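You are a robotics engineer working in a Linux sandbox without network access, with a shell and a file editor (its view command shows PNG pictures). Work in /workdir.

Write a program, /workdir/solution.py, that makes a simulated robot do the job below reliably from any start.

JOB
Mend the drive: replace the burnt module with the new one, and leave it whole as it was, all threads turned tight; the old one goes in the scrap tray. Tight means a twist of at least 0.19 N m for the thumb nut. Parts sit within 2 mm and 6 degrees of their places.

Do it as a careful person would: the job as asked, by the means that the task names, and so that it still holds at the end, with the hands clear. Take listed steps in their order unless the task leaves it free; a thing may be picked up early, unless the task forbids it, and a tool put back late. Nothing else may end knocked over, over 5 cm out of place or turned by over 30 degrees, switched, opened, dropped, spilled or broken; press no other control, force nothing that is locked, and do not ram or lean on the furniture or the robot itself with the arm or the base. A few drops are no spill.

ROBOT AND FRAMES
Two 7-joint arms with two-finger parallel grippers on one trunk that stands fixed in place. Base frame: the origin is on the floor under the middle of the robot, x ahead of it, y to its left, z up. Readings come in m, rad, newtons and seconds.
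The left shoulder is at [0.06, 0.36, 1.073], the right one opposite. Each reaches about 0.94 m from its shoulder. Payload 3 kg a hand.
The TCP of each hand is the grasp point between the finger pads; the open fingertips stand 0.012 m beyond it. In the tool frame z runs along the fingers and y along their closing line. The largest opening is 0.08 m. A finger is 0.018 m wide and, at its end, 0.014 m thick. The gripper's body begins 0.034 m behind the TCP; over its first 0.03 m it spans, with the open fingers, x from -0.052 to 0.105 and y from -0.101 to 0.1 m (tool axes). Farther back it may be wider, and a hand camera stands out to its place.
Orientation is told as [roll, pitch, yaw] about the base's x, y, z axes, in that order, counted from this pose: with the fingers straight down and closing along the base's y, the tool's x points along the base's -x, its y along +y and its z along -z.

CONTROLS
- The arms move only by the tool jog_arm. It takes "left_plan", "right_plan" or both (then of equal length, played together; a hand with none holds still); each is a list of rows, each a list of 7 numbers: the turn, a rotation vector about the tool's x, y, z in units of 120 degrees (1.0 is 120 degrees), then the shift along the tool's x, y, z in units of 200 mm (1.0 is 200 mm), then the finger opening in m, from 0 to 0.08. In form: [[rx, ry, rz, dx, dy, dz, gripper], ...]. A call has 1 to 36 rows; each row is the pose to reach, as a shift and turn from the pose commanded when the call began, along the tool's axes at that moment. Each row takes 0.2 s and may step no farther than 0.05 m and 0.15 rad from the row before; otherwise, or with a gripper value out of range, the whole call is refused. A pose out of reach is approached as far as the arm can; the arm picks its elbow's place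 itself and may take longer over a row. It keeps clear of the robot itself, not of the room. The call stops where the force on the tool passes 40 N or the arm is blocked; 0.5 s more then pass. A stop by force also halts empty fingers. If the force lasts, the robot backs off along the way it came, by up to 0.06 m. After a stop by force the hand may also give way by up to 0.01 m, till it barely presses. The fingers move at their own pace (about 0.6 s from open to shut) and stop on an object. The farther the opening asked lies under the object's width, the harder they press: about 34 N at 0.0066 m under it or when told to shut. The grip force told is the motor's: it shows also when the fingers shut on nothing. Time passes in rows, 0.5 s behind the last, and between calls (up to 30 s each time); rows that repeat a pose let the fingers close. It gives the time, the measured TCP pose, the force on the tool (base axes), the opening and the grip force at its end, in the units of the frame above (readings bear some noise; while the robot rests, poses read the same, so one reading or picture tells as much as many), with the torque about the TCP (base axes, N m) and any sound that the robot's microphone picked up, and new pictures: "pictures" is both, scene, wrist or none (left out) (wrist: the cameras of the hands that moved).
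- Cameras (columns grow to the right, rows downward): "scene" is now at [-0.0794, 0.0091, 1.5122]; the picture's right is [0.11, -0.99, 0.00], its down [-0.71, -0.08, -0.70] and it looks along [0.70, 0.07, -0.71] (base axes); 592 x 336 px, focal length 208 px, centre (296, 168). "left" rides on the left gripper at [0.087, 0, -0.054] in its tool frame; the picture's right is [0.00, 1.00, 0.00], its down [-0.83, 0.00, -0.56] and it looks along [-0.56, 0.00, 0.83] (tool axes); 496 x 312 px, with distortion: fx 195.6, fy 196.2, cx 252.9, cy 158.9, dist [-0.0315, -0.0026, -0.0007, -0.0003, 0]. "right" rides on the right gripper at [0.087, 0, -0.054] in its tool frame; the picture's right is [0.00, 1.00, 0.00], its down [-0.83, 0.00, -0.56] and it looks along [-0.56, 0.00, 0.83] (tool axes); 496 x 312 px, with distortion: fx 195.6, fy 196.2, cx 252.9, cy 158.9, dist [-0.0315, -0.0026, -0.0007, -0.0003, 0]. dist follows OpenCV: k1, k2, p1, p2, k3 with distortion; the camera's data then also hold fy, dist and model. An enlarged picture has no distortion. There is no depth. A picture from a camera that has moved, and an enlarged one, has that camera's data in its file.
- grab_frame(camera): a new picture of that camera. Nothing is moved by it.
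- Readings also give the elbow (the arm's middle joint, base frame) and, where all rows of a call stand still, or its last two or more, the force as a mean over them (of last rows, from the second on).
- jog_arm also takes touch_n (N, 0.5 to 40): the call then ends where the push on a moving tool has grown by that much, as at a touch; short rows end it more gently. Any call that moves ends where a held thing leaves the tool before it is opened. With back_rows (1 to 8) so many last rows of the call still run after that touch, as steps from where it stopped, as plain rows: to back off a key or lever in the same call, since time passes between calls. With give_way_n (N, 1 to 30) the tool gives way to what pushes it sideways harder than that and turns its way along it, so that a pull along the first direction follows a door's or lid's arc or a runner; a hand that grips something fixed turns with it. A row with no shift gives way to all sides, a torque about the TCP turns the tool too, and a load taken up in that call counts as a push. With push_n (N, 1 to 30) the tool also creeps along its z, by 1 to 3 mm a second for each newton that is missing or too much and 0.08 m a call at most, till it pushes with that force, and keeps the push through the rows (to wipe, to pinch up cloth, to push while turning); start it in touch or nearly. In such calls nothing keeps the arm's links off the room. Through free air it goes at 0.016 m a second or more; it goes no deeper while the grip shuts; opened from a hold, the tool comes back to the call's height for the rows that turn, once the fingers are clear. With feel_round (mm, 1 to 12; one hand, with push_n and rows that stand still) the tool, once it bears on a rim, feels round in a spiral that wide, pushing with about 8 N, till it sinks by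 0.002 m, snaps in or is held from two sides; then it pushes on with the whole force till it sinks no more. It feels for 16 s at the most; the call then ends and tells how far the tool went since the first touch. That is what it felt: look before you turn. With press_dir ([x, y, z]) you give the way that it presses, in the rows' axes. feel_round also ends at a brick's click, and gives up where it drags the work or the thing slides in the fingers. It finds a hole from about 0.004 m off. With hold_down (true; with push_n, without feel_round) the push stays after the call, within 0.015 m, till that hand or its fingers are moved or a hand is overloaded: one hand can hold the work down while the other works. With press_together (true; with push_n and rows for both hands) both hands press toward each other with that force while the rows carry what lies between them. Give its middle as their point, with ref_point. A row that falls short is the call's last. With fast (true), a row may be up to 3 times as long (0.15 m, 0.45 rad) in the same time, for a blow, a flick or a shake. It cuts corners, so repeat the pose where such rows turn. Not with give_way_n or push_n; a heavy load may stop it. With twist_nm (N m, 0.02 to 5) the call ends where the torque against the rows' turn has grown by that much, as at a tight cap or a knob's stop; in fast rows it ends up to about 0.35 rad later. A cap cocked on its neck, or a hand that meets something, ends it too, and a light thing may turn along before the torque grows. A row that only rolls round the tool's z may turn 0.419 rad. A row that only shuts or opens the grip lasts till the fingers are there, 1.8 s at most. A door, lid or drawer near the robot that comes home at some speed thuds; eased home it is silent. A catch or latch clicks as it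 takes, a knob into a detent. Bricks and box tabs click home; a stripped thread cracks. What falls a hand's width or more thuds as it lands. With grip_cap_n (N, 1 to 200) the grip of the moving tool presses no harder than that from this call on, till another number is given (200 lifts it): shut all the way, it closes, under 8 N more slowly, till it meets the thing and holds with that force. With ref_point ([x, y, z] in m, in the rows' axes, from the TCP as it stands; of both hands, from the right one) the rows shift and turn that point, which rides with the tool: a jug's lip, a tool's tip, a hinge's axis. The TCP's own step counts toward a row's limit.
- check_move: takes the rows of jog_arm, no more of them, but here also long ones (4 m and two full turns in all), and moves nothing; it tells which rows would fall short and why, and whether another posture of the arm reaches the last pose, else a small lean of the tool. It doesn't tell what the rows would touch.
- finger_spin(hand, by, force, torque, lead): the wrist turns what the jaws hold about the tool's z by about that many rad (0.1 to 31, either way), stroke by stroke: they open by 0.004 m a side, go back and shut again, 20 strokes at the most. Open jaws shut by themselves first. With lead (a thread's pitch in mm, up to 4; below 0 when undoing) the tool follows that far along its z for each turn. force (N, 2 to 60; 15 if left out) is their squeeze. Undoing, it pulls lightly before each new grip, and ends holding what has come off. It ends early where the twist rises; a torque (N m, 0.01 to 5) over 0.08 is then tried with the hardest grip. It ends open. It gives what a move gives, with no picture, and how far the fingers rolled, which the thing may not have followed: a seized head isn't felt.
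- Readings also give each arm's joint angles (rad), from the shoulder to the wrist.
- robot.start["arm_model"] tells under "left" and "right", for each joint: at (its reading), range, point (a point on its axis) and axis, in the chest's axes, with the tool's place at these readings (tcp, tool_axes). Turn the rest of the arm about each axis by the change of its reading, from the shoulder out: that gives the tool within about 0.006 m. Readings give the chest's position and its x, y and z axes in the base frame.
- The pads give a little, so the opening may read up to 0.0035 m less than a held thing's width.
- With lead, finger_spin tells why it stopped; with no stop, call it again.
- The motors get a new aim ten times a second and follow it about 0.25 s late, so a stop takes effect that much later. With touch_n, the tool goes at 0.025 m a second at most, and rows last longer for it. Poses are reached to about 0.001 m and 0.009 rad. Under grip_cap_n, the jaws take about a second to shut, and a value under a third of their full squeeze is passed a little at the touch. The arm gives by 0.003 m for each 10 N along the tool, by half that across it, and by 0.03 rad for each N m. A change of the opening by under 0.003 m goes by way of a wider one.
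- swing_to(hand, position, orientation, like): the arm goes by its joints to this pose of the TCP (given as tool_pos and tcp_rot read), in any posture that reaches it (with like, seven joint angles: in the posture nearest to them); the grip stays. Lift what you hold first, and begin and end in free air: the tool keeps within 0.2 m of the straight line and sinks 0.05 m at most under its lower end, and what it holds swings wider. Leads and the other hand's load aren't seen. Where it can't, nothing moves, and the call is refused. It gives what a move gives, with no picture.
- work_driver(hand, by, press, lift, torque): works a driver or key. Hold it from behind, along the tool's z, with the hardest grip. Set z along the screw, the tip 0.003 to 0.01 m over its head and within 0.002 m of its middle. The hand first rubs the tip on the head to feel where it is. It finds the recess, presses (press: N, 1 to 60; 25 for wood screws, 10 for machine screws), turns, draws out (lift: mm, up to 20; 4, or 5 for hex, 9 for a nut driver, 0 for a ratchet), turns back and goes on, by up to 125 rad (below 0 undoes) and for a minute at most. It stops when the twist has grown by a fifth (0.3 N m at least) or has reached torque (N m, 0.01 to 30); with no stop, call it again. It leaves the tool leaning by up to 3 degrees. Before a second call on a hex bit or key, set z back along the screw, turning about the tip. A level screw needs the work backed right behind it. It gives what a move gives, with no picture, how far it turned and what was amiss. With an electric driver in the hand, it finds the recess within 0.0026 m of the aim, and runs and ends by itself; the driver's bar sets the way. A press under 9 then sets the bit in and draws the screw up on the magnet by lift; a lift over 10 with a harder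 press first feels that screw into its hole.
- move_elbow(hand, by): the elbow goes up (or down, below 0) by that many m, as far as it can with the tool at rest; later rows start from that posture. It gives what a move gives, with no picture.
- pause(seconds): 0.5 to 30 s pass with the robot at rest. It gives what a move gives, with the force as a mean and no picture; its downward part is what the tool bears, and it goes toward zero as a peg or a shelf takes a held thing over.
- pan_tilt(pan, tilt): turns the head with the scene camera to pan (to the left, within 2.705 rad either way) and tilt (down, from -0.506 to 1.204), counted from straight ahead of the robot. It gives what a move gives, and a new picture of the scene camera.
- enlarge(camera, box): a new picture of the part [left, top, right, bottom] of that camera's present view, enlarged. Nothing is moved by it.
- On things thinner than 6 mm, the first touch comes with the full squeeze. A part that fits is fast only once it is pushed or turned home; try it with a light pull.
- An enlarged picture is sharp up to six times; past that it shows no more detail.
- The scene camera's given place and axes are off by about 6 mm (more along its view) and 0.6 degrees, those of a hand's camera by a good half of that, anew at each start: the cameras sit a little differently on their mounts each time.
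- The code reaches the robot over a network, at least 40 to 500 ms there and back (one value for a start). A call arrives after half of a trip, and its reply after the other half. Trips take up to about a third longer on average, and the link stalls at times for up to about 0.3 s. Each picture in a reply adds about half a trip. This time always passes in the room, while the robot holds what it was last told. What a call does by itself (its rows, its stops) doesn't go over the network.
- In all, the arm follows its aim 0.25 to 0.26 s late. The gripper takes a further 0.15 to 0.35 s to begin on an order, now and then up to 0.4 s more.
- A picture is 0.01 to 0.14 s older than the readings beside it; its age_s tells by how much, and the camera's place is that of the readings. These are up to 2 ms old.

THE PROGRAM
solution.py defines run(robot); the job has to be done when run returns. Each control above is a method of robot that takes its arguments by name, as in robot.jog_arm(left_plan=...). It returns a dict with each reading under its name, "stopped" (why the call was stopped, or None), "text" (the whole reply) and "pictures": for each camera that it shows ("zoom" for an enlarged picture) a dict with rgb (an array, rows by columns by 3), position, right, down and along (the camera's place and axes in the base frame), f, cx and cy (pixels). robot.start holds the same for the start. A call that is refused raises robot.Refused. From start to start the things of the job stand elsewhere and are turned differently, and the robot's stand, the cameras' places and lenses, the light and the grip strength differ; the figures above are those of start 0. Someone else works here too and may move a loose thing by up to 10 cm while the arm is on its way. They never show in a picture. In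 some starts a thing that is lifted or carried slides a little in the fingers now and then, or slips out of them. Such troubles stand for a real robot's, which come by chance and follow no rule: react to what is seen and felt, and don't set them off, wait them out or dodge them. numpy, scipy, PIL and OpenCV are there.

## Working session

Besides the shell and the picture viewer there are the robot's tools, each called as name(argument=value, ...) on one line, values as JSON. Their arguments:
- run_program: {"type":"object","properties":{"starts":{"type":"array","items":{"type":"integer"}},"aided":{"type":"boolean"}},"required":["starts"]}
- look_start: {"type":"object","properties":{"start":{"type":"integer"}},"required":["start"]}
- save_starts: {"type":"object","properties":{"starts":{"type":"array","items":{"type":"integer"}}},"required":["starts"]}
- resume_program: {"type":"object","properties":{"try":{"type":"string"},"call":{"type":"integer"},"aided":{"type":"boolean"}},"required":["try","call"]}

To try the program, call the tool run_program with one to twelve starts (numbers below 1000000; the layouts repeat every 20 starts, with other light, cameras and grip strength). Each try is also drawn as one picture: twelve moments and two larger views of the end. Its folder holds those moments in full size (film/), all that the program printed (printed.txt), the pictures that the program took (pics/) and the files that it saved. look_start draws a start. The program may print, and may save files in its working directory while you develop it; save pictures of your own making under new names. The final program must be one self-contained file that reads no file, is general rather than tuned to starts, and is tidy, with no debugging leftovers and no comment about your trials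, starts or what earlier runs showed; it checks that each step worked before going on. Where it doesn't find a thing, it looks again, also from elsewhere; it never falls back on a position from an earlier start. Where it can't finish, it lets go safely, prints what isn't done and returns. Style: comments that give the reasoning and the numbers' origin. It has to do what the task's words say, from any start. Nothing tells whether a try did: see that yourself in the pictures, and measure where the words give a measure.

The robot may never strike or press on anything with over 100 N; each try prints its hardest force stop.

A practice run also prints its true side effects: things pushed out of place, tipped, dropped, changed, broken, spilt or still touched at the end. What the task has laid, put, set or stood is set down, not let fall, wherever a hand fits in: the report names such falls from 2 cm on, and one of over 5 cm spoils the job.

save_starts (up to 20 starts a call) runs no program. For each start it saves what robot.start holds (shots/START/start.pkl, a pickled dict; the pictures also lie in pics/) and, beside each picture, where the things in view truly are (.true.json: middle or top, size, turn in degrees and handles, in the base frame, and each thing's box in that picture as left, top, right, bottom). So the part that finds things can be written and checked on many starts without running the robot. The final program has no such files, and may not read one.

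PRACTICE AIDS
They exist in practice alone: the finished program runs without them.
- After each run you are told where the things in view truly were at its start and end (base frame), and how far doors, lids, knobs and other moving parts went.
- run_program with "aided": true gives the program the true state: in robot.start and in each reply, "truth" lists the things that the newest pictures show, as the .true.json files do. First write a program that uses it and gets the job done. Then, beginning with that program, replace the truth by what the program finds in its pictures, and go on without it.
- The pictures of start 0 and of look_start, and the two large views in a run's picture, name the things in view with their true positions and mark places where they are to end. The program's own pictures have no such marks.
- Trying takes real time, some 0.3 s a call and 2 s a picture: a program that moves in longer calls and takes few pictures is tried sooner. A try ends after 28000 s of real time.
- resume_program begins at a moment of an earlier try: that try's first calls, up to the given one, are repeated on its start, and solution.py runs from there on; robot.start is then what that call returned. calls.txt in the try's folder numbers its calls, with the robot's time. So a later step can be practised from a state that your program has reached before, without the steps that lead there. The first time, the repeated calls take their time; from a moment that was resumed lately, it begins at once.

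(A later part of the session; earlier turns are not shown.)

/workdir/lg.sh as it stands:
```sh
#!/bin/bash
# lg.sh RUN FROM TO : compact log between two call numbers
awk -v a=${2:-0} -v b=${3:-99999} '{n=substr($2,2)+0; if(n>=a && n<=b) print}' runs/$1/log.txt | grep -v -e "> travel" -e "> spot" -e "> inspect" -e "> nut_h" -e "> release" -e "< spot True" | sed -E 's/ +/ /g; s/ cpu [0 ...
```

run_program(starts=[18,19,11,0,14,7,202,203,205,208,209,216], aided=true)

```text
start 18: the program ran to its end; ended at 1411 s after 590 calls; force stops 0; side effects: none; picture: runs/044_start18/film.png
truly, at the start (base frame, m): motor drive middle [0.681, 0.115, 0.787], turned -172.0 degrees; new module middle [0.545, 0.027, 0.755], turned -48.0 degrees; drive heat sink middle [0.681, 0.115, 0.786], turned -172.0 degrees; drive fan middle [0.681, 0.115, 0.805], turned -172.0 degrees; finger guard middle [0.681, 0.115, 0.818], turned -172.0 degrees; thumb nut middle [0.717, 0.12, 0.83], turned -172.0 degrees; thumb nut middle [0.645, 0.11, 0.83], turned -172.0 degrees; scrap tray top [0.53, -0.12, 0.744], turned -135.0 degrees; scrap tray middle [0.53, -0.12, 0.752], turned -135.0 degrees; motor drive leaflet middle [0.785, -0.111, 0.873], turned -136.0 degrees; spares plate middle [0.545, 0.027, 0.744], turned -138.0 degrees; placer nozzle middle [0.868, 0.371, 0.769], turned -135.0 degrees; mini reel middle [0.919, 0.285, 0.793], turned -135.0 degrees
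truly, at the end (base frame, m): motor drive middle [0.68, 0.115, 0.787], turned -172.0 degrees; drive heat sink middle [0.68, 0.115, 0.786], turned -173.0 degrees; drive fan middle [0.68, 0.115, 0.805], turned -173.0 degrees; finger guard middle [0.679, 0.115, 0.818], turned -173.0 degrees; thumb nut middle [0.715, 0.12, 0.83], turned 37.0 degrees; thumb nut middle [0.644, 0.111, 0.83], turned 147.0 degrees; burnt module middle [0.529, -0.121, 0.751], turned -147.0 degrees; scrap tray top [0.53, -0.12, 0.744], turned -135.0 degrees; spares plate middle [0.545, 0.027, 0.744], turned -138.0 degrees
Trying again, as the fan slipped out of the fingers.
Trying again, as the fan slipped out of the fingers.
Trying again, as the first nut slipped out of the fingers.
Trying again, as the second nut slipped out of the fingers.
Trying again, as the second nut has dropped onto its stud.
The drive is mended, both nuts are tight and the burnt module lies in the scrap tray.

start 19: the program ran to its end; ended at 997 s after 516 calls; force stops 0; side effects: none; picture: runs/044_start19/film.png
truly, at the start (base frame, m): motor drive middle [0.774, 0.066, 0.787], turned -161.0 degrees; new module middle [0.467, -0.109, 0.755], turned -41.0 degrees; drive heat sink middle [0.774, 0.065, 0.786], turned -161.0 degrees; drive fan middle [0.774, 0.065, 0.805], turned -161.0 degrees; finger guard middle [0.774, 0.066, 0.818], turned -161.0 degrees; thumb nut middle [0.808, 0.077, 0.83], turned -161.0 degrees; thumb nut middle [0.74, 0.054, 0.83], turned -161.0 degrees; scrap tray top [0.701, -0.124, 0.744], turned 22.0 degrees; spares plate middle [0.467, -0.109, 0.744], turned -131.0 degrees; scrap tray middle [0.701, -0.124, 0.752], turned 22.0 degrees
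truly, at the end (base frame, m): motor drive middle [0.755, 0.078, 0.787], turned -158.0 degrees; drive heat sink middle [0.754, 0.078, 0.786], turned -158.0 degrees; drive fan middle [0.755, 0.079, 0.805], turned -158.0 degrees; finger guard middle [0.755, 0.078, 0.818], turned -158.0 degrees; thumb nut middle [0.788, 0.092, 0.83], turned 25.0 degrees; thumb nut middle [0.721, 0.065, 0.83], turned -60.0 degrees; burnt module middle [0.701, -0.122, 0.751], turned -159.0 degrees; scrap tray top [0.701, -0.124, 0.744], turned 22.0 degrees
Trying again, as the fan slipped out of the fingers.
The drive is mended, both nuts are tight and the burnt module lies in the scrap tray.

start 11: the program ran to its end; ended at 1124 s after 575 calls; force stops 0; side effects: none; picture: runs/044_start11/film.png
truly, at the start (base frame, m): motor drive middle [0.597, 0.07, 0.787], turned -163.0 degrees; new module middle [0.355, -0.074, 0.755], turned -54.0 degrees; drive heat sink middle [0.597, 0.07, 0.786], turned -163.0 degrees; drive fan middle [0.597, 0.07, 0.805], turned -163.0 degrees; finger guard middle [0.597, 0.07, 0.818], turned -163.0 degrees; thumb nut middle [0.632, 0.081, 0.83], turned -163.0 degrees; thumb nut middle [0.563, 0.059, 0.83], turned -163.0 degrees; scrap tray top [0.561, -0.139, 0.744], turned -13.0 degrees; scrap tray middle [0.561, -0.139, 0.752], turned -13.0 degrees; spares plate middle [0.355, -0.074, 0.744], turned -144.0 degrees; motor drive leaflet middle [0.832, -0.15, 0.873], turned -133.0 degrees
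truly, at the end (base frame, m): motor drive middle [0.597, 0.073, 0.787], turned -161.0 degrees; drive heat sink middle [0.597, 0.074, 0.786], turned -161.0 degrees; drive fan middle [0.597, 0.073, 0.805], turned 19.0 degrees; finger guard middle [0.597, 0.073, 0.818], turned -161.0 degrees; thumb nut middle [0.631, 0.085, 0.83], turned -54.0 degrees; thumb nut middle [0.563, 0.061, 0.83], turned 46.0 degrees; burnt module middle [0.561, -0.14, 0.751], turned 167.0 degrees; scrap tray top [0.561, -0.139, 0.744], turned -13.0 degrees; spares plate middle [0.355, -0.074, 0.744], turned -144.0 degrees
Trying again, as the first nut slipped out of the fingers.
Trying again, as the second nut slipped out of the fingers.
Trying again, as the second nut slipped out of the fingers.
Trying again, as the second nut slipped out of the fingers.
The drive is mended, both nuts are tight and the burnt module lies in the scrap tray.

start 0: the program ran to its end; ended at 900 s after 494 calls; force stops 0; side effects: none; picture: runs/044_start0/film.png
truly, at the start (base frame, m): motor drive middle [0.812, 0.095, 0.787], turned -140.0 degrees; new module middle [0.564, -0.011, 0.755], turned -38.0 degrees; drive heat sink middle [0.812, 0.094, 0.786], turned -140.0 degrees; drive fan middle [0.812, 0.094, 0.805], turned -140.0 degrees; finger guard middle [0.812, 0.095, 0.818], turned -140.0 degrees; thumb nut middle [0.84, 0.118, 0.83], turned -140.0 degrees; thumb nut middle [0.785, 0.071, 0.83], turned -140.0 degrees; scrap tray top [0.672, -0.05, 0.744], turned -135.0 degrees; spares plate middle [0.564, -0.011, 0.744], turned -128.0 degrees; scrap tray middle [0.672, -0.05, 0.752], turned -135.0 degrees
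truly, at the end (base frame, m): motor drive middle [0.788, 0.102, 0.787], turned -138.0 degrees; drive heat sink middle [0.788, 0.102, 0.786], turned -138.0 degrees; drive fan middle [0.788, 0.101, 0.805], turned -138.0 degrees; finger guard middle [0.788, 0.101, 0.818], turned -138.0 degrees; thumb nut middle [0.815, 0.126, 0.83], turned 93.0 degrees; thumb nut middle [0.761, 0.078, 0.83], turned -82.0 degrees; burnt module middle [0.671, -0.05, 0.751], turned -150.0 degrees; scrap tray top [0.672, -0.05, 0.744], turned -135.0 degrees; spares plate middle [0.564, -0.011, 0.744], turned -128.0 degrees; scrap tray middle [0.672, -0.05, 0.752], turned -135.0 degrees
Trying again, as the first nut slipped out of the fingers.
Trying again, as the second nut slipped out of the fingers.
Trying again, as the second nut has dropped onto its stud.
The drive is mended, both nuts are tight and the burnt module lies in the scrap tray.

start 14: the program ran to its end; ended at 538 s after 239 calls; force stops 0; side effects: none; picture: runs/044_start14/film.png
truly, at the start (base frame, m): motor drive middle [0.765, 0.198, 0.787], turned -125.0 degrees; new module middle [0.481, 0.014, 0.755], turned -54.0 degrees; drive heat sink middle [0.765, 0.198, 0.786], turned -125.0 degrees; drive fan middle [0.765, 0.198, 0.805], turned -125.0 degrees; finger guard middle [0.765, 0.198, 0.818], turned -125.0 degrees; thumb nut middle [0.786, 0.227, 0.83], turned -125.0 degrees; thumb nut middle [0.745, 0.168, 0.83], turned -125.0 degrees; scrap tray top [0.677, -0.028, 0.744], turned -62.0 degrees; spares plate middle [0.481, 0.014, 0.744], turned -144.0 degrees; scrap tray middle [0.677, -0.028, 0.752], turned -62.0 degrees
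truly, at the end (base frame, m): motor drive middle [0.766, 0.199, 0.787], turned -124.0 degrees; new module middle [0.765, 0.199, 0.767], turned -123.0 degrees; drive heat sink middle [0.918, 0.155, 0.752], turned -65.0 degrees; drive fan middle [0.66, 0.26, 0.747], turned -169.0 degrees; finger guard middle [0.611, 0.158, 0.745], turned -124.0 degrees; thumb nut middle [0.809, 0.329, 0.747], turned 100.0 degrees; thumb nut middle [0.669, 0.098, 0.747], turned 101.0 degrees; burnt module middle [0.679, -0.028, 0.751], turned -62.0 degrees; scrap tray top [0.677, -0.028, 0.744], turned -62.0 degrees; spares plate middle [0.482, 0.014, 0.744], turned -144.0 degrees; scrap tray middle [0.677, -0.028, 0.752], turned -62.0 degrees; placer nozzle middle [0.938, 0.371, 0.769], turned -135.0 degrees
Trying again, as the heat sink slipped out of the fingers.
Trying again, as the arm was stopped: the pose is out of reach.
Trying again, as the arm was stopped: the pose is out of reach.
Trying again, as the arm was stopped: the pose is out of reach.
Trying again, as the arm was stopped: the pose is out of reach.
Trying again, as the arm was stopped: the pose is out of reach.
Trying again, as the arm was stopped: the pose is out of reach.
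Stopped, as the arm was stopped: the pose is out of reach. Not done: fit the heat sink; fit the fan; fit the finger guard; screw the first nut on; screw the second nut on; tighten the second nut; tighten the first nut; slide the drive back; check the drive

start 7: the program ran to its end; ended at 1099 s after 565 calls; force stops 0; side effects: none; picture: runs/044_start7/film.png
truly, at the start (base frame, m): motor drive middle [0.64, 0.216, 0.787], turned -133.0 degrees; new module middle [0.394, 0.021, 0.755], turned -50.0 degrees; drive heat sink middle [0.641, 0.216, 0.786], turned -133.0 degrees; drive fan middle [0.641, 0.216, 0.805], turned -133.0 degrees; finger guard middle [0.64, 0.216, 0.818], turned -133.0 degrees; thumb nut middle [0.665, 0.242, 0.83], turned -133.0 degrees; thumb nut middle [0.616, 0.19, 0.83], turned -133.0 degrees; scrap tray top [0.527, -0.084, 0.744], turned -148.0 degrees; motor drive leaflet middle [0.808, -0.059, 0.873], turned -134.0 degrees; scrap tray middle [0.527, -0.084, 0.752], turned -148.0 degrees
truly, at the end (base frame, m): motor drive middle [0.632, 0.214, 0.787], turned -129.0 degrees; drive heat sink middle [0.632, 0.214, 0.786], turned -129.0 degrees; drive fan middle [0.633, 0.214, 0.805], turned -130.0 degrees; finger guard middle [0.632, 0.214, 0.818], turned -130.0 degrees; thumb nut middle [0.655, 0.242, 0.83], turned 95.0 degrees; thumb nut middle [0.609, 0.187, 0.83], turned 99.0 degrees; burnt module middle [0.527, -0.084, 0.751], turned -148.0 degrees; scrap tray top [0.527, -0.084, 0.744], turned -148.0 degrees; spares plate middle [0.394, 0.021, 0.744], turned -140.0 degrees
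Trying again, as the fan slipped out of the fingers.
Trying again, as the first nut slipped out of the fingers.
Trying again, as the first nut has slid in the fingers.
The drive is mended, both nuts are tight and the burnt module lies in the scrap tray.

start 202: the program ran to its end; ended at 855 s after 488 calls; force stops 0; side effects: none; picture: runs/044_start202/film.png
truly, at the start (base frame, m): motor drive middle [0.66, 0.194, 0.787], turned -119.0 degrees; new module middle [0.415, 0.03, 0.755], turned -27.0 degrees; drive heat sink middle [0.66, 0.193, 0.786], turned -119.0 degrees; drive fan middle [0.66, 0.193, 0.805], turned -119.0 degrees; finger guard middle [0.66, 0.194, 0.818], turned -119.0 degrees; thumb nut middle [0.677, 0.225, 0.83], turned -119.0 degrees; thumb nut middle [0.643, 0.162, 0.83], turned -119.0 degrees; scrap tray top [0.53, -0.049, 0.744], turned -135.0 degrees; spares plate middle [0.415, 0.03, 0.744], turned -117.0 degrees; scrap tray middle [0.53, -0.049, 0.752], turned -135.0 degrees
truly, at the end (base frame, m): motor drive middle [0.659, 0.197, 0.787], turned -119.0 degrees; drive heat sink middle [0.659, 0.197, 0.786], turned -119.0 degrees; drive fan middle [0.659, 0.197, 0.805], turned -119.0 degrees; finger guard middle [0.659, 0.197, 0.818], turned -119.0 degrees; thumb nut middle [0.676, 0.229, 0.83], turned 97.0 degrees; thumb nut middle [0.641, 0.166, 0.83], turned -79.0 degrees; burnt module middle [0.531, -0.05, 0.751], turned -135.0 degrees; scrap tray top [0.53, -0.05, 0.744], turned -135.0 degrees; spares plate middle [0.415, 0.03, 0.744], turned -117.0 degrees; scrap tray middle [0.53, -0.05, 0.752], turned -135.0 degrees
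Trying again, as the first nut slipped out of the fingers.
The drive is mended, both nuts are tight and the burnt module lies in the scrap tray.

start 203: the program ran to its end; ended at 563 s after 277 calls; force stops 0; side effects: none; picture: runs/044_start203/film.png
truly, at the start (base frame, m): motor drive middle [0.768, 0.138, 0.787], turned -129.0 degrees; new module middle [0.445, 0.008, 0.755], turned -60.0 degrees; drive heat sink middle [0.768, 0.138, 0.786], turned -129.0 degrees; drive fan middle [0.768, 0.138, 0.805], turned -129.0 degrees; finger guard middle [0.768, 0.138, 0.818], turned -129.0 degrees; thumb nut middle [0.791, 0.166, 0.83], turned -129.0 degrees; thumb nut middle [0.746, 0.11, 0.83], turned -129.0 degrees; burnt module middle [0.768, 0.138, 0.767], turned -129.0 degrees; scrap tray top [0.558, -0.093, 0.744], turned 166.0 degrees; motor drive leaflet middle [0.798, -0.119, 0.873], turned -135.0 degrees; scrap tray middle [0.558, -0.093, 0.752], turned 166.0 degrees; spares plate middle [0.445, 0.008, 0.744], turned -150.0 degrees; placer nozzle middle [0.868, 0.371, 0.769], turned -135.0 degrees
truly, at the end (base frame, m): motor drive middle [0.769, 0.139, 0.787], turned -128.0 degrees; new module middle [0.445, 0.008, 0.755], turned -60.0 degrees; drive heat sink middle [0.61, 0.1, 0.752], turned -128.0 degrees; drive fan middle [0.749, 0.33, 0.747], turned -139.0 degrees; finger guard middle [0.648, 0.19, 0.745], turned -172.0 degrees; thumb nut middle [0.71, 0.251, 0.747], turned 142.0 degrees; thumb nut middle [0.669, 0.04, 0.747], turned 97.0 degrees; burnt module middle [0.629, 0.27, 0.747], turned -121.0 degrees; scrap tray top [0.558, -0.093, 0.744], turned 166.0 degrees; spares plate middle [0.445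, 0.008, 0.744], turned -150.0 degrees
Trying again, as the fan slipped out of the fingers.
Trying again, as the burnt module can't be laid in the tray from this grip.
Trying again, as the burnt module can't be laid in the tray from this grip.
Trying again, as the burnt module can't be laid in the tray from this grip.
Trying again, as the burnt module can't be laid in the tray from this grip.
Trying again, as the burnt module can't be laid in the tray from this grip.
Trying again, as the burnt module can't be laid in the tray from this grip.
Trying again, as the burnt module can't be laid in the tray from this grip.
Stopped, as the burnt module can't be laid in the tray from this grip. Not done: scrap the burnt module; fit the new module; fit the heat sink; fit the fan; fit the finger guard; screw the first nut on; screw the second nut on; tighten the second nut; tighten the first nut; slide the drive back; check the drive

start 205: the program ran to its end; ended at 1284 s after 594 calls; force stops 0; side effects: none; picture: runs/044_start205/film.png
truly, at the start (base frame, m): motor drive middle [0.745, 0.137, 0.787], turned -90.0 degrees; new module middle [0.505, -0.022, 0.755], turned -41.0 degrees; drive heat sink middle [0.745, 0.137, 0.786], turned -90.0 degrees; drive fan middle [0.745, 0.137, 0.805], turned -90.0 degrees; finger guard middle [0.745, 0.137, 0.818], turned -90.0 degrees; thumb nut middle [0.745, 0.173, 0.83], turned -90.0 degrees; thumb nut middle [0.745, 0.101, 0.83], turned -90.0 degrees; scrap tray top [0.601, -0.12, 0.744], turned -135.0 degrees; scrap tray middle [0.601, -0.12, 0.752], turned -135.0 degrees; motor drive leaflet middle [0.874, -0.086, 0.873], turned -134.0 degrees; spares plate middle [0.505, -0.022, 0.744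], turned -131.0 degrees
truly, at the end (base frame, m): motor drive middle [0.741, 0.137, 0.787], turned -91.0 degrees; drive heat sink middle [0.742, 0.137, 0.786], turned -91.0 degrees; drive fan middle [0.742, 0.138, 0.805], turned -91.0 degrees; finger guard middle [0.741, 0.137, 0.818], turned -91.0 degrees; thumb nut middle [0.742, 0.173, 0.83], turned 94.0 degrees; thumb nut middle [0.741, 0.101, 0.83], turned 147.0 degrees; burnt module middle [0.601, -0.122, 0.751], turned -133.0 degrees; scrap tray top [0.601, -0.12, 0.744], turned -135.0 degrees; spares plate middle [0.505, -0.022, 0.744], turned -131.0 degrees
Trying again, as the fan slipped out of the fingers.
Trying again, as the first nut slipped out of the fingers.
Trying again, as the second nut slipped out of the fingers.
The drive is mended, both nuts are tight and the burnt module lies in the scrap tray.

start 208: the program ran to its end; ended at 1584 s after 676 calls; force stops 0; side effects: none; picture: runs/044_start208/film.png
truly, at the start (base frame, m): motor drive middle [0.77, 0.065, 0.787], turned -123.0 degrees; new module middle [0.488, -0.151, 0.755], turned -44.0 degrees; drive heat sink middle [0.77, 0.065, 0.786], turned -123.0 degrees; drive fan middle [0.77, 0.065, 0.805], turned -123.0 degrees; finger guard middle [0.77, 0.065, 0.818], turned -123.0 degrees; thumb nut middle [0.79, 0.095, 0.83], turned -123.0 degrees; thumb nut middle [0.75, 0.035, 0.83], turned -123.0 degrees; scrap tray top [0.614, -0.188, 0.744], turned 66.0 degrees; scrap tray middle [0.614, -0.188, 0.752], turned 66.0 degrees; spares plate middle [0.488, -0.151, 0.744], turned -134.0 degrees; motor drive leaflet middle [0.833, -0.226, 0.873], turned -135.0 degrees
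truly, at the end (base frame, m): motor drive middle [0.766, 0.067, 0.787], turned -121.0 degrees; drive heat sink middle [0.766, 0.067, 0.786], turned -121.0 degrees; drive fan middle [0.767, 0.067, 0.805], turned -121.0 degrees; finger guard middle [0.766, 0.067, 0.818], turned -121.0 degrees; thumb nut middle [0.785, 0.098, 0.83], turned 89.0 degrees; thumb nut middle [0.747, 0.036, 0.83], turned -77.0 degrees; burnt module middle [0.615, -0.188, 0.751], turned -113.0 degrees; scrap tray top [0.614, -0.188, 0.744], turned 66.0 degrees; placer nozzle middle [0.903, 0.265, 0.769], turned -135.0 degrees
Trying again, as the fan slipped out of the fingers.
Trying again, as the first nut slipped out of the fingers.
Trying again, as the first nut isn't found.
Trying again, as the second nut slipped out of the fingers.
Trying again, as the second nut has dropped onto its stud.
The drive is mended, both nuts are tight and the burnt module lies in the scrap tray.

start 209: the program ran to its end; ended at 1002 s after 431 calls; force stops 0; side effects: none; picture: runs/044_start209/film.png
truly, at the start (base frame, m): motor drive middle [0.703, 0.079, 0.787], turned -150.0 degrees; new module middle [0.437, -0.018, 0.755], turned -57.0 degrees; drive heat sink middle [0.703, 0.079, 0.786], turned -150.0 degrees; drive fan middle [0.703, 0.079, 0.805], turned -150.0 degrees; finger guard middle [0.703, 0.079, 0.818], turned -150.0 degrees; thumb nut middle [0.734, 0.097, 0.83], turned -150.0 degrees; thumb nut middle [0.672, 0.061, 0.83], turned -150.0 degrees; scrap tray top [0.546, -0.086, 0.744], turned 171.0 degrees; motor drive leaflet middle [0.747, -0.146, 0.873], turned -135.0 degrees; scrap tray middle [0.546, -0.086, 0.752], turned 171.0 degrees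; spares plate middle [0.437, -0.018, 0.744], turned -147.0 degrees
truly, at the end (base frame, m): motor drive middle [0.704, 0.08, 0.787], turned -150.0 degrees; drive heat sink middle [0.704, 0.081, 0.786], turned -150.0 degrees; drive fan middle [0.703, 0.08, 0.805], turned 30.0 degrees; finger guard middle [0.703, 0.08, 0.818], turned -150.0 degrees; thumb nut middle [0.735, 0.098, 0.83], turned 88.0 degrees; thumb nut middle [0.673, 0.062, 0.83], turned 8.0 degrees; burnt module middle [0.545, -0.086, 0.751], turned -174.0 degrees; scrap tray top [0.546, -0.086, 0.744], turned 171.0 degrees; spares plate middle [0.437, -0.018, 0.744], turned -147.0 degrees; scrap tray middle [0.546, -0.086, 0.752], turned 171.0 degrees
The drive is mended, both nuts are tight and the burnt module lies in the scrap tray.

start 216: the program ran to its end; ended at 1055 s after 520 calls; force stops 0; side effects: none; picture: runs/044_start216/film.png
truly, at the start (base frame, m): motor drive middle [0.691, 0.11, 0.787], turned -145.0 degrees; new module middle [0.382, 0.085, 0.755], turned -56.0 degrees; drive heat sink middle [0.691, 0.11, 0.786], turned -145.0 degrees; drive fan middle [0.691, 0.11, 0.805], turned -145.0 degrees; finger guard middle [0.691, 0.11, 0.818], turned -145.0 degrees; thumb nut middle [0.72, 0.13, 0.83], turned -145.0 degrees; thumb nut middle [0.661, 0.089, 0.83], turned -145.0 degrees; scrap tray top [0.497, 0.192, 0.744], turned -52.0 degrees; spares plate middle [0.382, 0.085, 0.744], turned -146.0 degrees; scrap tray middle [0.497, 0.192, 0.752], turned -52.0 degrees; motor drive leaflet middle [0.798, -0.049, 0.873], turned -135.0 degrees; placer nozzle middle [0.868, 0.442, 0.769], turned -135.0 degrees
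truly, at the end (base frame, m): motor drive middle [0.689, 0.112, 0.787], turned -142.0 degrees; drive heat sink middle [0.689, 0.112, 0.786], turned -142.0 degrees; drive fan middle [0.689, 0.111, 0.805], turned -142.0 degrees; finger guard middle [0.689, 0.111, 0.818], turned -142.0 degrees; thumb nut middle [0.717, 0.134, 0.83], turned 87.0 degrees; thumb nut middle [0.66, 0.09, 0.83], turned 7.0 degrees; burnt module middle [0.497, 0.19, 0.751], turned 127.0 degrees; scrap tray top [0.497, 0.192, 0.744], turned -52.0 degrees; scrap tray middle [0.497, 0.192, 0.752], turned -52.0 degrees; spares plate middle [0.382, 0.085, 0.744], turned -146.0 degrees; motor drive leaflet middle [0.798, -0.049, 0.873], turned -135.0 degrees
Trying again, as the finger guard slipped out of the fingers.
Trying again, as the finger guard slipped out of the fingers.
The drive is mended, both nuts are tight and the burnt module lies in the scrap tray.
```

```bash
cd /workdir; ./lg.sh 044_start14 170 240 | grep -v "match m" | cut -c1-220 | head -130
```

```text
382.0 #170 jog n1 rz0.00 d [0.3 -0.1 0.5] g0.0 -> [750. 209.3 786.3] j7 -0.26 gap 39.1 F [-0.1, 0.7, -0.7] Tz 0.0 
383.0 #171 jog n1 rz0.00 d [0.5 0.1 2.] g0.0 -> [750. 210.1 785.2] j7 -0.26 gap 39.1 F [0.7, 0.8, 0.3] Tz 0.02 
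384.0 #172 jog n1 rz0.00 d [-0.3 -0.6 1.1] g0.0 -> [749.8 208.8 783.2] j7 -0.27 gap 39.1 F [-0.3, 0.2, 0.2] Tz 0.01 
385.0 #173 jog n1 rz-0.00 d [-0.3 0.6 -1.] g0.0 -> [750.3 208.3 784.1] j7 -0.25 gap 39.1 F [-0.7, 0.2, 0.4] Tz -0.04 
386.6 #174 jog n4 rz-0.00 d [2.4 0.8 5.4] g0.0 {'touch_n': 10} -> [750.7 209.6 778.3] j7 -0.26 gap 39.1 F [0.0, -2.6, 0.2] Tz 0.03 
387.8 #175 jog n2 rz0.00 d [0.7 -0.5 1.4] g0.0 {'touch_n': 6} -> [750.7 209.6 778.3] j7 -0.26 gap 39.1 F [2.4, -3.2, 0.9] Tz 0.07 
390.0 #176 jog n1 rz0.00 d [0. 0. 0.] g50.1 -> [750.7 209.6 778.2] j7 -0.26 gap 50.0 F [0.2, -1.1, -0.4] Tz 0.0 
391.6 #177 jog n4 rz0.00 d [2.6 -0. -32.3] g50.1 -> [739.5 216.9 806.6] j7 -0.28 gap 50.0 F [-0.4, 0.8, -0.3] Tz 0.01 
391.6 #177 > check_seated new module
393.6 #178 jog n6 rz0.00 d [-52.9 -0.4 -63.4] g80.0 -> [766.5 199.2 883.1] j7 -0.23 gap 80.0 F [-0.3, -0.9, -0.1] Tz 0.05 
393.6 #179 > fit heat sink
393.6 #179 > pick heat sink
398.9 #180 jog n15 rz1.57 d [-69.5 -133.5 68.5] g80.0 -> [750.2 50.1 814.] j7 -1.50 gap 80.0 F [1.0, -0.3, -0.1] Tz 0.02 
398.9 #181 > take heat sink
401.4 #182 jog n2 rz0.00 d [0.2 0.8 20.9] g64.0 -> [750.7 50.3 794.1] j7 -1.50 gap 63.7 F [-0.8, 0.3, -0.9] Tz -0.01 
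402.7 #183 jog n2 rz0.00 d [-0.1 0.1 11.1] g64.0 -> [750.6 49.3 783.] j7 -1.50 gap 63.7 F [-0.3, -0.5, -1.1] Tz 0.01 
403.7 #184 jog n1 rz-0.00 d [0.8 -0.4 -0.] g64.0 -> [751.4 49.7 782.9] j7 -1.51 gap 63.7 F [-0.3, -0.7, -0.8] Tz -0.02 
404.7 #185 jog n1 rz-0.00 d [-0. -0.8 -0.1] g64.0 -> [751.2 49.6 782.8] j7 -1.50 gap 63.7 F [0.6, -0.4, -0.3] Tz 0.03 
406.7 #186 jog n6 rz0.00 d [0.3 -0.7 22.8] g64.0 {'touch_n': 10} -> [750.1 50.8 760.4] j7 -1.49 gap 63.7 F [0.7, 0.1, 0.1] Tz -0.03 
407.7 #187 jog n1 rz0.01 d [-0.2 0.9 0.4] g64.0 -> [751.5 50.1 760.2] j7 -1.50 gap 63.7 F [-0.2, 0.3, 0.3] Tz 0.01 
408.7 #188 jog n1 rz-0.00 d [-0.4 -0.7 0.2] g64.0 -> [750.5 50.1 760.2] j7 -1.50 gap 63.7 F [0.3, 0.0, 0.3] Tz 0.0 
410.6 #189 jog n1 rz0.00 d [0. 0. 0.] g0.0 -> [750.5 49.7 760.2] j7 -1.50 gap 49.6 F [0.7, 0.2, -0.1] Tz -0.02 
410.6 #189 > lift
412.3 #190 jog n4 rz-0.00 d [-0. 0.1 -17.] g0.0 {'touch_n': 8} -> [750.9 49.4 776.1] j7 -1.51 gap 49.6 F [-0.5, 0.3, -0.8] Tz -0.03 
412.3 #191 < held True heat sink tool off grip [-0.4 -0.4 0.4] [-0.1 0.2 0.2] ERR [0. 0.7 0.1] y0.3 tilt 0
415.9 #192 jog n9 rz0.00 d [102.9 -54.7 -92.7] g0.0 -> [761.8 166.2 869.4] j7 -1.63 gap 49.6 F [-0.3, -0.1, -1.1] Tz 0.01 
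415.9 #192 INJECT drop heat sink (762.4 166.4 849.8 y-123.7 t0.2)
417.4 #193 jog n1 rz0.00 d [0. 0. 0.] g53.6 -> [761.8 165.9 869.5] j7 -1.63 gap 53.7 F [-1.0, 0.2, 0.4] Tz 0.0 
419.0 #194 jog n4 rz0.00 d [0.1 0. -12.] g53.6 -> [761.7 166.2 881.2] j7 -1.64 gap 53.7 F [0.6, -0.5, -0.4] Tz -0.01 
419.0 #194 !! TROUBLE the heat sink slipped out of the fingers
419.0 #194 PRINT Trying again, as the heat sink slipped out of the fingers.
419.0 #194 > recover
420.5 #195 jog n1 rz0.00 d [0. 0. 0.] g35.0 -> [761.7 166.3 881.1] j7 -1.64 gap 34.5 F [0.4, 0.0, 0.4] Tz 0.01 
422.1 #196 jog n4 rz0.00 d [0.1 0. -30.] g35.0 -> [761.7 166.6 910.6] j7 -1.65 gap 34.5 F [0.0, -0.3, -0.8] Tz 0.01 
422.1 #196 > fit heat sink
422.1 #196 > pick heat sink
422.1 #196 > seek heat sink
425.5 #197 jog n13 rz-1.33 d [7.3 -28.6 -29.4] g35.0 -> [741.9 188. 940.5] j7 -0.44 gap 34.5 F [0.4, 0.4, 0.5] Tz -0.01 
425.5 #199 > confirm heat sink
454.5 #200 jog n19 rz-1.88 d [-59.7 49.4 126.5] g80.0 -> [816.1 177.8 813.1] j7 1.30 gap 80.0 F [0.2, -0.4, -1.4] Tz -0.01 
460.0 #202 jog n21 rz2.10 d [-0.6 -2.2 -0.7] g80.0 -> [820.2 177. 814.7] j7 -0.69 gap 80.0 F [0.7, -0.1, -0.6] Tz 0.04 
465.3 #204 jog n20 rz2.10 d [1.5 -1.2 0.6] g80.0 -> [818.7 176.9 813.5] j7 -2.68 gap 80.0 F [-0.1, 0.7, -0.7] Tz 0.03 
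465.3 #205 < confirm True (918.9 154.4 740.4 y-64.8 t1.4) ERR [0.6 -0.6 0.4] y0.2 tilt 0
465.3 #205 > take heat sink
488.4 #206 jog n21 rz-2.01 d [100.1 23. 19.8] g64.0 -> [843.7 172.1 824.] j7 -2.31 gap 64.2 F [0.2, -0.2, -0.1] Tz 0.01 
488.4 #206 !! TROUBLE the arm was stopped: the pose is out of reach
488.4 #206 PRINT Trying again, as the arm was stopped: the pose is out of reach.
488.4 #206 > recover
489.6 #207 jog n1 rz0.00 d [0. 0. 0.] g74.2 -> [843.6 171.9 824.] j7 -2.30 gap 74.1 F [-0.2, -0.1, 0.2] Tz -0.01 
491.2 #208 jog n4 rz-0.00 d [-0.1 0.2 -30.] g74.2 -> [844.2 172.3 854.1] j7 -2.29 gap 74.1 F [0.1, 0.6, 0.5] Tz 0.02 
491.2 #208 > fit heat sink
491.2 #208 > pick heat sink
494.9 #209 jog n14 rz-1.49 d [-19.1 -18.2 21.3] g80.0 -> [818.2 177.4 832.8] j7 -0.79 gap 79.8 F [-0.5, 0.3, 0.5] Tz -0.02 
494.9 #210 > take heat sink
497.3 #211 jog n5 rz-0.00 d [-63. 80.9 39.] g64.0 -> [844.8 171.9 824.5] j7 -0.84 gap 64.2 F [-0.7, 0.0, -0.1] Tz 0.03 
497.3 #211 !! TROUBLE the arm was stopped: the pose is out of reach
497.3 #211 PRINT Trying again, as the arm was stopped: the pose is out of reach.
497.3 #211 > recover
498.7 #212 jog n1 rz0.00 d [0. 0. 0.] g74.2 -> [845. 172.1 824.7] j7 -0.84 gap 73.8 F [-0.3, 0.0, -0.5] Tz -0.01 
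500.5 #213 jog n4 rz-0.00 d [-0.1 0.2 -30.] g74.2 -> [845.8 171.8 854.2] j7 -0.85 gap 73.8 F [0.5, 0.8, 0.5] Tz 0.01 
500.5 #213 > fit heat sink
500.5 #213 > pick heat sink
502.0 #214 jog n2 rz0.00 d [17.9 -21.7 18.2] g80.0 -> [818.4 178.4 835.6] j7 -0.83 gap 80.0 F [-0.5, 0.5, 0.4] Tz 0.0 
502.0 #215 > take heat sink
504.3 #216 jog n5 rz-0.01 d [-63.5 80.7 41.5] g64.0 -> [845.5 171.9 826.4] j7 -0.86 gap 64.3 F [0.5, -0.9, 0.1] Tz 0.02 
504.3 #216 !! TROUBLE the arm was stopped: the pose is out of reach
504.3 #216 PRINT Trying again, as the arm was stopped: the pose is out of reach.
504.3 #216 > recover
505.7 #217 jog n1 rz0.00 d [0. 0. 0.] g74.3 -> [845.5 171.7 826.7] j7 -0.86 gap 74.1 F [0.0, -0.2, -0.4] Tz -0.02 
507.3 #218 jog n4 rz-0.00 d [-0.1 0.2 -30.] g74.3 -> [844.8 172.4 856.7] j7 -0.88 gap 74.1 F [0.9, 0.4, 0.4] Tz 0.03 
507.3 #218 > fit heat sink
507.3 #218 > pick heat sink
508.7 #219 jog n2 rz-0.00 d [16.8 -21.3 20.7] g80.0 -> [818.4 178.2 836.3] j7 -0.87 gap 80.3 F [0.6, -0.4, -0.6] Tz -0.02 
508.7 #220 > take heat sink
511.1 #221 jog n5 rz-0.00 d [-63.7 80.5 41.5] g64.0 -> [845.6 174.1 825.7] j7 -0.88 gap 64.4 F [-0.8, 0.0, 0.6] Tz 0.02 
511.1 #221 !! TROUBLE the arm was stopped: the pose is out of reach
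511.1 #221 PRINT Trying again, as the arm was stopped: the pose is out of reach.
511.1 #221 > recover
512.4 #222 jog n1 rz0.00 d [0. 0. 0.] g74.4 -> [845.7 174. 825.8] j7 -0.88 gap 74.2 F [0.3, -0.8, -0.6] Tz -0.01 
514.0 #223 jog n4 rz0.00 d [-0.1 0.2 -30.] g74.4 -> [845.4 172.1 854.6] j7 -0.88 gap 74.2 F [-0.2, 0.0, 0.7] Tz -0.03 
514.0 #223 > fit heat sink
514.0 #223 > pick heat sink
515.5 #224 jog n2 rz-0.00 d [17.2 -21.7 21.6] g80.0 -> [819.4 178.9 831.9] j7 -0.87 gap 79.9 F [-1.0, 0.1, -0.5] Tz 0.02 
515.5 #225 > take heat sink
518.0 #226 jog n6 rz-0.00 d [-63.9 79.4 37.3] g64.0 -> [845. 172.3 826.1] j7 -0.87 gap 63.9 F [-0.1, 1.1, -0.8] Tz 0.02 
518.0 #226 !! TROUBLE the arm was stopped: the pose is out of reach
518.0 #226 PRINT Trying again, as the arm was stopped: the pose is out of reach.
518.0 #226 > recover
519.4 #227 jog n1 rz0.00 d [0. 0. 0.] g73.9 -> [845.3 172.3 826.8] j7 -0.88 gap 74.0 F [0.5, 0.2, -1.3] Tz 0.01 
521.3 #228 jog n4 rz-0.00 d [-0.1 0.1 -30.] g73.9 -> [845. 172.5 857.3] j7 -0.90 gap 74.0 F [-0.6, 0.7, -0.5] Tz -0.01 
521.3 #228 > fit heat sink
521.3 #228 > pick heat sink
522.6 #229 jog n2 rz-0.00 d [16.8 -21.4 21.3] g80.0 -> [818.3 177. 835.3] j7 -0.89 gap 80.4 F [0.2, 0.1, 0.1] Tz -0.02 
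522.6 #230 > take heat sink
525.1 #231 jog n5 rz-0.00 d [-62.9 81. 42.] g64.0 -> [845.3 172.5 826.1] j7 -0.89 gap 64.0 F [-0.2, 1.1, -0.1] Tz 0.0 
525.1 #231 !! TROUBLE the arm was stopped: the pose is out of reach
525.1 #231 PRINT Trying again, as the arm was stopped: the pose is out of reach.
525.1 #231 > recover
526.3 #232 jog n1 rz0.00 d [0. 0. 0.] g74.0 -> [845.4 172.5 826.3] j7 -0.89 gap 74.0 F [1.0, 0.2, 0.3] Tz 0.0 
527.9 #233 jog n4 rz-0.00 d [-0.1 0.1 -30.] g74.0 -> [846. 172.4 856.7] j7 -0.89 gap 74.0 F [-0.5, 0.4, 0.0] Tz 0.01 
527.9 #233 > fit heat sink
527.9 #233 > pick heat sink
529.3 #234 jog n2 rz0.01 d [17.5 -22.1 20.7] g80.0 -> [819.1 178.6 835.4] j7 -0.90 gap 80.2 F [-0.5, -0.4, 0.2] Tz 0.02 
529.3 #235 > take heat sink
531.7 #236 jog n5 rz0.00 d [-64.5 79.5 41.2] g64.0 -> [845.4 172.4 826.7] j7 -0.90 gap 64.2 F [0.1, 0.2, 0.6] Tz 0.03 
531.7 #236 !! TROUBLE the arm was stopped: the pose is out of reach
531.7 #236 PRINT Stopped, as the arm was stopped: the pose is out of reach. Not done: fit the heat sink; fit the fan; fit the finger guard; screw the first nut on; screw the second nut on; t
531.7 #236 > recover
532.9 #237 jog n1 rz0.00 d [0. 0. 0.] g74.2 -> [845.6 172.4 826.8] j7 -0.90 gap 74.0 F [-0.6, 0.9, 0.0] Tz -0.01 
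534.5 #238 jog n4 rz-0.00 d [-0.1 0.2 -30.] g74.2 -> [844.3 171.9 857.2] j7 -0.90 gap 74.0 F [0.3, 0.3, -0.6] Tz 0.03 
534.5 #238 > withdraw
537.7 #239 jog n11 rz-1.13 d [187.5 -178. -184.6] g80.0 -> [604.1 266.9 1039.8] j7 0.16 gap 79.8 F [0.2, 0.1, 0.3] Tz -0.03 
```

```bash
cd /workdir; ./lg.sh 044_start203 140 200 | cut -c1-220 | head -120
```

```text
377.0 #140 jog n1 rz-0.00 d [-1.1 0.9 0.1] g64.0 -> [769.7 139.2 794.2] j7 -1.73 gap 64.2 F [0.6, 0.3, 0.5] Tz -0.01 
378.8 #141 jog n1 rz0.00 d [0. 0. 0.] g0.0 -> [769.4 139.2 794.4] j7 -1.72 gap 49.9 F [0.8, -0.1, 1.0] Tz -0.02 
378.8 #141 > lift
382.6 #142 jog n16 rz0.00 d [-0.2 0. -76.2] g0.0 {'touch_n': 8} -> [769. 138.2 870.2] j7 -1.73 gap 49.9 F [0.1, -0.7, -0.9] Tz -0.03 
382.6 #143 match m057_143_heat_sink 0.62 n407 e8.4 (769.0 137.5 849.9 y-127.6 t0.6) ERR [1.1 -0.4 -0.1] y0.4 tilt 0
382.6 #143 < held True heat sink tool off grip [0.7 -0.2 -0.1] [-0.1 0.5 -0.] ERR [1.1 -0.4 -0.1] y0.4 tilt 0
382.6 #143 > park
386.0 #144 jog n9 rz-0.00 d [-126.8 -103.2 92.] g0.0 -> [609.9 101.2 778.6] j7 -1.47 gap 49.9 F [-0.3, 0.2, -0.2] Tz 0.0 
386.0 #145 match m058_145_heat_sink 0.63 n404 e8.6 (609.7 100.6 758.2 y-127.9 t0.2) ERR [0.7 0.6 0.2] y0.1 tilt 0
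386.0 #145 < held True heat sink tool off grip [0.7 -0.2 -0.1] [-0.1 0.4 -0.2] ERR [0.7 0.6 0.2] y0.1 tilt 0
386.0 #145 > set_down
389.6 #146 jog n12 rz-0.00 d [-0.5 0.6 22.2] g0.0 {'touch_n': 5} -> [610.1 100.7 760.4] j7 -1.45 gap 49.9 F [1.4, 0.6, -0.4] Tz 0.0 TOUCH12ged by as muc 
391.2 #147 jog n1 rz0.00 d [0. 0. 0.] g60.9 -> [610.1 100.7 760.5] j7 -1.45 gap 60.7 F [-0.2, 0.3, 0.5] Tz -0.02 
392.8 #148 jog n4 rz0.00 d [0.3 0.1 -29.9] g60.9 -> [609.7 101.4 790.8] j7 -1.47 gap 60.7 F [0.0, 0.2, -0.5] Tz 0.02 
392.8 #148 > scrap burnt module
392.8 #148 > pick burnt module
396.5 #149 jog n15 rz-1.57 d [128.1 103.6 -90.3] g80.0 -> [768.9 138.8 883.2] j7 -0.29 gap 79.8 F [-0.4, 0.0, -0.2] Tz 0.01 
396.5 #150 match m059_150_drive 0.64 n1116 e14.7 (769.2 139.2 740.0 y-127.5 t0.0) ERR [0.2 0.2 0.] y0.5 tilt 0
396.5 #150 match m060_150_burnt_module 0.68 n220 e7.2 (768.9 138.9 760.0 y-127.5 t0.0) ERR [-0.1 -0.1 0.] y0.5 tilt 0
396.5 #150 > take burnt module
399.4 #151 jog n5 rz-0.00 d [47.9 -0.4 80.3] g50.0 -> [731.2 167.6 803.] j7 -0.37 gap 49.6 F [0.1, -0.4, 0.7] Tz 0.02 
400.7 #152 jog n3 rz0.00 d [-21.6 -0. 17.1] g50.0 -> [752.3 152.6 791.5] j7 -0.38 gap 49.6 F [0.0, -0.2, 0.4] Tz 0.02 
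401.6 #153 jog n1 rz-0.00 d [-0.2 -0.8 -1.5] g50.0 -> [752.1 151.7 793.7] j7 -0.36 gap 49.6 F [-0.6, -1.0, 1.0] Tz -0.02 
402.4 #154 jog n1 rz0.01 d [0.8 0.1 0.5] g50.0 -> [752. 151.7 792.7] j7 -0.37 gap 49.6 F [0.7, 0.0, -0.4] Tz -0.01 
403.9 #155 jog n4 rz-0.01 d [0.9 0.1 14.8] g50.0 {'touch_n': 10} -> [753.5 149.9 778.9] j7 -0.36 gap 49.6 F [0.2, 0.5, 0.5] Tz -0.01 
404.9 #156 jog n1 rz0.00 d [-1. 0.7 0.9] g50.0 -> [754.4 149.9 778.7] j7 -0.37 gap 49.6 F [0.6, -0.2, 0.1] Tz -0.03 
406.6 #157 jog n1 rz0.00 d [0. 0. 0.] g0.0 -> [754.4 149.9 778.8] j7 -0.37 gap 38.7 F [-0.3, -0.1, 0.3] Tz 0.02 
406.6 #157 > lift
408.1 #158 jog n4 rz0.00 d [-5. -0. -16.3] g0.0 {'touch_n': 8} -> [755.3 150.7 795.2] j7 -0.38 gap 38.7 F [-0.2, -0.5, -1.0] Tz -0.01 
409.8 #159 jog n5 rz0.00 d [57.4 -1.5 -18.3] g0.0 -> [707. 185.5 796.1] j7 -0.41 gap 38.7 F [1.0, 0.7, -1.3] Tz 0.0 
409.8 #160 match m061_160_burnt_module 0.74 n139 e6.4 (721.6 174.7 777.5 y-127.7 t0.6) ERR [0.6 -0.3 0.5] y0.3 tilt 0
409.8 #160 < held True burnt module tool off grip [0.5 -0.1 -0.2] [0. -0.7 0.] ERR [0.6 -0.3 0.5] y0.3 tilt 0
409.8 #160 INJECT move scrap tray 0.094 (630.5 -147.0 740.0 y-0.8 t0.0)
409.8 #160 !! TROUBLE the burnt module can't be laid in the tray from this grip
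409.8 #160 PRINT Trying again, as the burnt module can't be laid in the tray from this grip.
409.8 #160 > recover
409.8 #160 > lift
411.8 #161 jog n4 rz-0.00 d [-5. -0. -16.3] g0.0 {'touch_n': 8} -> [706.2 185.6 813.4] j7 -0.41 gap 38.7 F [0.3, 0.1, -0.6] Tz 0.02 
411.8 #161 > park
414.1 #162 jog n7 rz0.00 d [127.7 26.2 -0.4] g0.0 -> [624. 281.8 776.3] j7 -0.59 gap 38.7 F [-0.8, 0.4, -0.1] Tz 0.0 
414.1 #163 match m062_163_burnt_module 0.71 n139 e6.0 (638.9 270.4 757.5 y-127.7 t0.3) ERR [-0.1 0.4 0.5] y0.3 tilt 1
414.1 #163 < held True burnt module tool off grip [0.7 -0.1 -0.5] [0. -0.5 0.] ERR [-0.1 0.4 0.5] y0.3 tilt 1
414.1 #163 > set_down
417.5 #164 jog n11 rz0.00 d [5.4 0.4 20.9] g0.0 {'touch_n': 5} -> [626.1 280. 758.8] j7 -0.58 gap 38.7 F [-0.3, -0.6, -0.2] Tz -0.01 TOUCH11ged by as muc 
419.0 #165 jog n1 rz0.00 d [0. 0. 0.] g49.7 -> [626.1 280.5 758.9] j7 -0.58 gap 50.0 F [-0.5, -0.8, -0.3] Tz -0.02 
420.5 #166 jog n4 rz-0.00 d [-9.3 -0.3 -28.4] g49.7 -> [625.4 279.1 788.7] j7 -0.58 gap 50.0 F [-0.2, 1.1, 0.6] Tz -0.01 
420.5 #166 > scrap burnt module
420.5 #166 > pick burnt module
422.0 #167 jog n4 rz-0.00 d [-22.3 1.4 -9.] g80.0 -> [641.3 270.5 803.8] j7 -0.40 gap 80.2 F [0.3, 0.6, 0.0] Tz 0.02 
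422.0 #168 match m063_168_burnt_module 0.74 n192 e7.5 (640.9 270.3 740.0 y-127.6 t0.0) ERR [-0.1 0.3 0.] y0.4 tilt 0
422.0 #168 > take burnt module
423.9 #169 jog n4 rz-0.00 d [18. -0.6 20.7] g54.0 -> [626.7 279.9 783.2] j7 -0.58 gap 53.6 F [0.3, -0.1, 0.1] Tz 0.01 
425.0 #170 jog n2 rz0.01 d [3.6 1.1 9.6] g54.0 -> [627.5 281.2 774.1] j7 -0.59 gap 53.6 F [-0.3, 0.3, 0.2] Tz -0.02 
425.9 #171 jog n1 rz-0.01 d [0.8 -0.4 0.9] g54.0 -> [627.2 281.2 772.9] j7 -0.58 gap 53.6 F [-0.2, 0.0, 0.8] Tz 0.01 
427.4 #172 jog n4 rz0.01 d [4.5 -0.3 13.9] g54.0 {'touch_n': 10} -> [625.2 281.2 758.6] j7 -0.59 gap 53.6 F [-0.7, -0.2, -1.0] Tz 0.01 
428.2 #173 jog n1 rz-0.00 d [-1.2 1. 0.7] g54.0 -> [627.4 280.8 757.4] j7 -0.59 gap 53.6 F [-0.4, 0.4, 0.6] Tz 0.02 
429.1 #174 jog n1 rz0.01 d [0.3 -0.1 -1.] g54.0 -> [627.3 281.1 758.5] j7 -0.59 gap 53.6 F [0.2, 0.9, 0.1] Tz -0.01 
430.9 #175 jog n1 rz0.00 d [0. 0. 0.] g0.0 -> [627.2 281.1 758.5] j7 -0.59 gap 38.8 F [0.2, 0.0, -0.1] Tz 0.02 
430.9 #175 > lift
432.4 #176 jog n4 rz0.00 d [-5. 0. -16.3] g0.0 {'touch_n': 8} -> [627.6 281.4 774.8] j7 -0.59 gap 38.8 F [-0.2, 0.0, -1.0] Tz -0.01 
432.4 #177 match m064_177_burnt_module 0.67 n163 e6.1 (642.5 270.1 756.7 y-127.9 t0.4) ERR [0.5 0.1 0.7] y0.1 tilt 0
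432.4 #177 < held True burnt module tool off grip [0.6 -0.1 -0.1] [0. 0.4 -0.1] ERR [0.5 0.1 0.7] y0.1 tilt 0
432.4 #177 !! TROUBLE the burnt module can't be laid in the tray from this grip
432.4 #177 PRINT Trying again, as the burnt module can't be laid in the tray from this grip.
432.4 #177 > recover
432.4 #177 > park
434.4 #178 jog n3 rz-0.00 d [1.3 -1.6 -1.9] g0.0 -> [625.2 281.7 777.4] j7 -0.58 gap 38.8 F [0.5, 0.7, 0.3] Tz 0.02 
434.4 #179 match m065_179_burnt_module 0.73 n160 e6.6 (639.5 271.3 758.6 y-128.0 t0.7) ERR [0.5 0.2 0.6] y0.0 tilt 1
434.4 #179 < held True burnt module tool off grip [0.4 -0.2 0.1] [0. -0.2 -0.1] ERR [0.5 0.2 0.6] y0.0 tilt 1
434.4 #179 > set_down
438.3 #180 jog n12 rz-0.00 d [5.6 -0.7 22.1] g0.0 {'touch_n': 5} -> [625.7 279.6 758.4] j7 -0.58 gap 38.8 F [0.0, -0.5, 0.2] Tz 0.01 TOUCH12ged by as muc 
440.0 #181 jog n1 rz0.00 d [0. 0. 0.] g49.8 -> [625.1 279.5 758.4] j7 -0.58 gap 49.9 F [0.0, -0.3, 0.4] Tz 0.0 
441.5 #182 jog n4 rz0.00 d [-9.2 0.4 -28.6] g49.8 -> [625.4 279. 788.8] j7 -0.58 gap 49.9 F [0.6, 0.3, -1.1] Tz 0.0 
441.5 #182 > scrap burnt module
441.5 #182 > pick burnt module
443.0 #183 jog n4 rz0.00 d [-21.6 0.7 -9.3] g80.0 -> [640.3 269.8 802.8] j7 -0.41 gap 79.7 F [-0.6, 0.4, 0.1] Tz -0.01 
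443.0 #184 match m066_184_burnt_module 0.75 n215 e8.0 (638.0 267.6 740.0 y-126.7 t0.0) ERR [-0. 0.6 0.] y0.3 tilt 0
443.0 #184 > take burnt module
444.9 #185 jog n4 rz-0.02 d [18.4 -3.4 20.] g54.0 -> [624.3 277.9 783.6] j7 -0.56 gap 53.8 F [-0.1, -0.5, 0.4] Tz 0.01 
446.0 #186 jog n2 rz-0.00 d [3.7 -0.1 9.9] g54.0 -> [623.1 278.8 773.5] j7 -0.56 gap 53.8 F [-0.4, 0.4, 0.2] Tz 0.0 
446.9 #187 jog n1 rz-0.00 d [-0.7 -0.1 0.7] g54.0 -> [624. 278.7 773.3] j7 -0.56 gap 53.8 F [-0.4, 0.6, 0.9] Tz 0.02 
448.3 #188 jog n4 rz-0.00 d [4.3 -0.5 14.4] g54.0 {'touch_n': 10} -> [624. 277.3 757.5] j7 -0.56 gap 53.8 F [-0.5, -0.4, 0.5] Tz 0.01 
449.2 #189 jog n1 rz-0.00 d [0.5 0.6 -1.] g54.0 -> [624.1 278.6 758.6] j7 -0.56 gap 53.8 F [0.5, 0.9, 0.0] Tz -0.02 
451.0 #190 jog n1 rz0.00 d [0. 0. 0.] g0.0 -> [624. 278.9 758.4] j7 -0.56 gap 39.0 F [-0.7, -1.2, 0.3] Tz -0.01 
451.0 #190 > lift
452.4 #191 jog n4 rz0.00 d [-5. 0. -16.2] g0.0 {'touch_n': 8} -> [623.2 278.6 775.3] j7 -0.56 gap 39.0 F [0.2, 0.3, -0.4] Tz -0.02 
452.4 #192 match m067_192_burnt_module 0.68 n142 e5.7 (638.1 267.6 757.4 y-126.6 t0.5) ERR [1. -0.4 0.4] y0.4 tilt 0
452.4 #192 < held True burnt module tool off grip [0.5 -0. -0.2] [0. 0.3 -0.2] ERR [1. -0.4 0.4] y0.4 tilt 0
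452.4 #192 !! TROUBLE the burnt module can't be laid in the tray from this grip
452.4 #192 PRINT Trying again, as the burnt module can't be laid in the tray from this grip.
452.4 #192 > recover
452.4 #192 > park
454.7 #193 jog n4 rz-0.00 d [7.2 -2.8 -3.] g0.0 -> [615.4 280.1 776.] j7 -0.56 gap 39.0 F [-0.5, -0.7, -0.1] Tz -0.01 
454.7 #194 match m068_194_burnt_module 0.70 n138 e5.9 (629.7 269.9 757.6 y-126.7 t0.9) ERR [0.7 -0.2 0.6] y0.3 tilt 0
454.7 #194 < held True burnt module tool off grip [0.3 -0.1 0.2] [-0. -0.7 -0.3] ERR [0.7 -0.2 0.6] y0.3 tilt 0
454.7 #194 > set_down
458.2 #195 jog n11 rz-0.00 d [6.4 0.3 20.9] g0.0 {'touch_n': 5} -> [616.2 281.3 758.5] j7 -0.56 gap 39.0 F [0.6, -0.6, -0.1] Tz 0.01 TOUCH11ged by as muc 
459.5 #196 jog n1 rz0.00 d [0. 0. 0.] g50.0 -> [616.1 281.3 758.4] j7 -0.56 gap 49.8 F [-0.5, 0.0, 0.4] Tz 0.01 
461.0 #197 jog n4 rz-0.00 d [-9.1 0.1 -28.7] g50.0 -> [615. 282.4 789.] j7 -0.56 gap 49.8 F [-0.6, 0.3, -0.2] Tz 0.01 
461.0 #197 > scrap burnt module
461.0 #197 > pick burnt module
462.4 #198 jog n4 rz0.01 d [-23.2 -0.2 -8.4] g80.0 -> [631.3 270. 804.1] j7 -0.39 gap 79.9 F [-0.1, 0.6, -0.5] Tz -0.01 
462.4 #199 match m069_199_burnt_module 0.74 n198 e7.6 (628.2 268.3 740.0 y-124.6 t0.0) ERR [0.2 0.3 0.] y0.4 tilt 0
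462.4 #199 > take burnt module
464.4 #200 jog n4 rz-0.04 d [19.2 -4.1 21.5] g54.0 -> [613.4 277.9 782.3] j7 -0.53 gap 53.9 F [-0.1, -0.2, 0.1] Tz -0.02 
```

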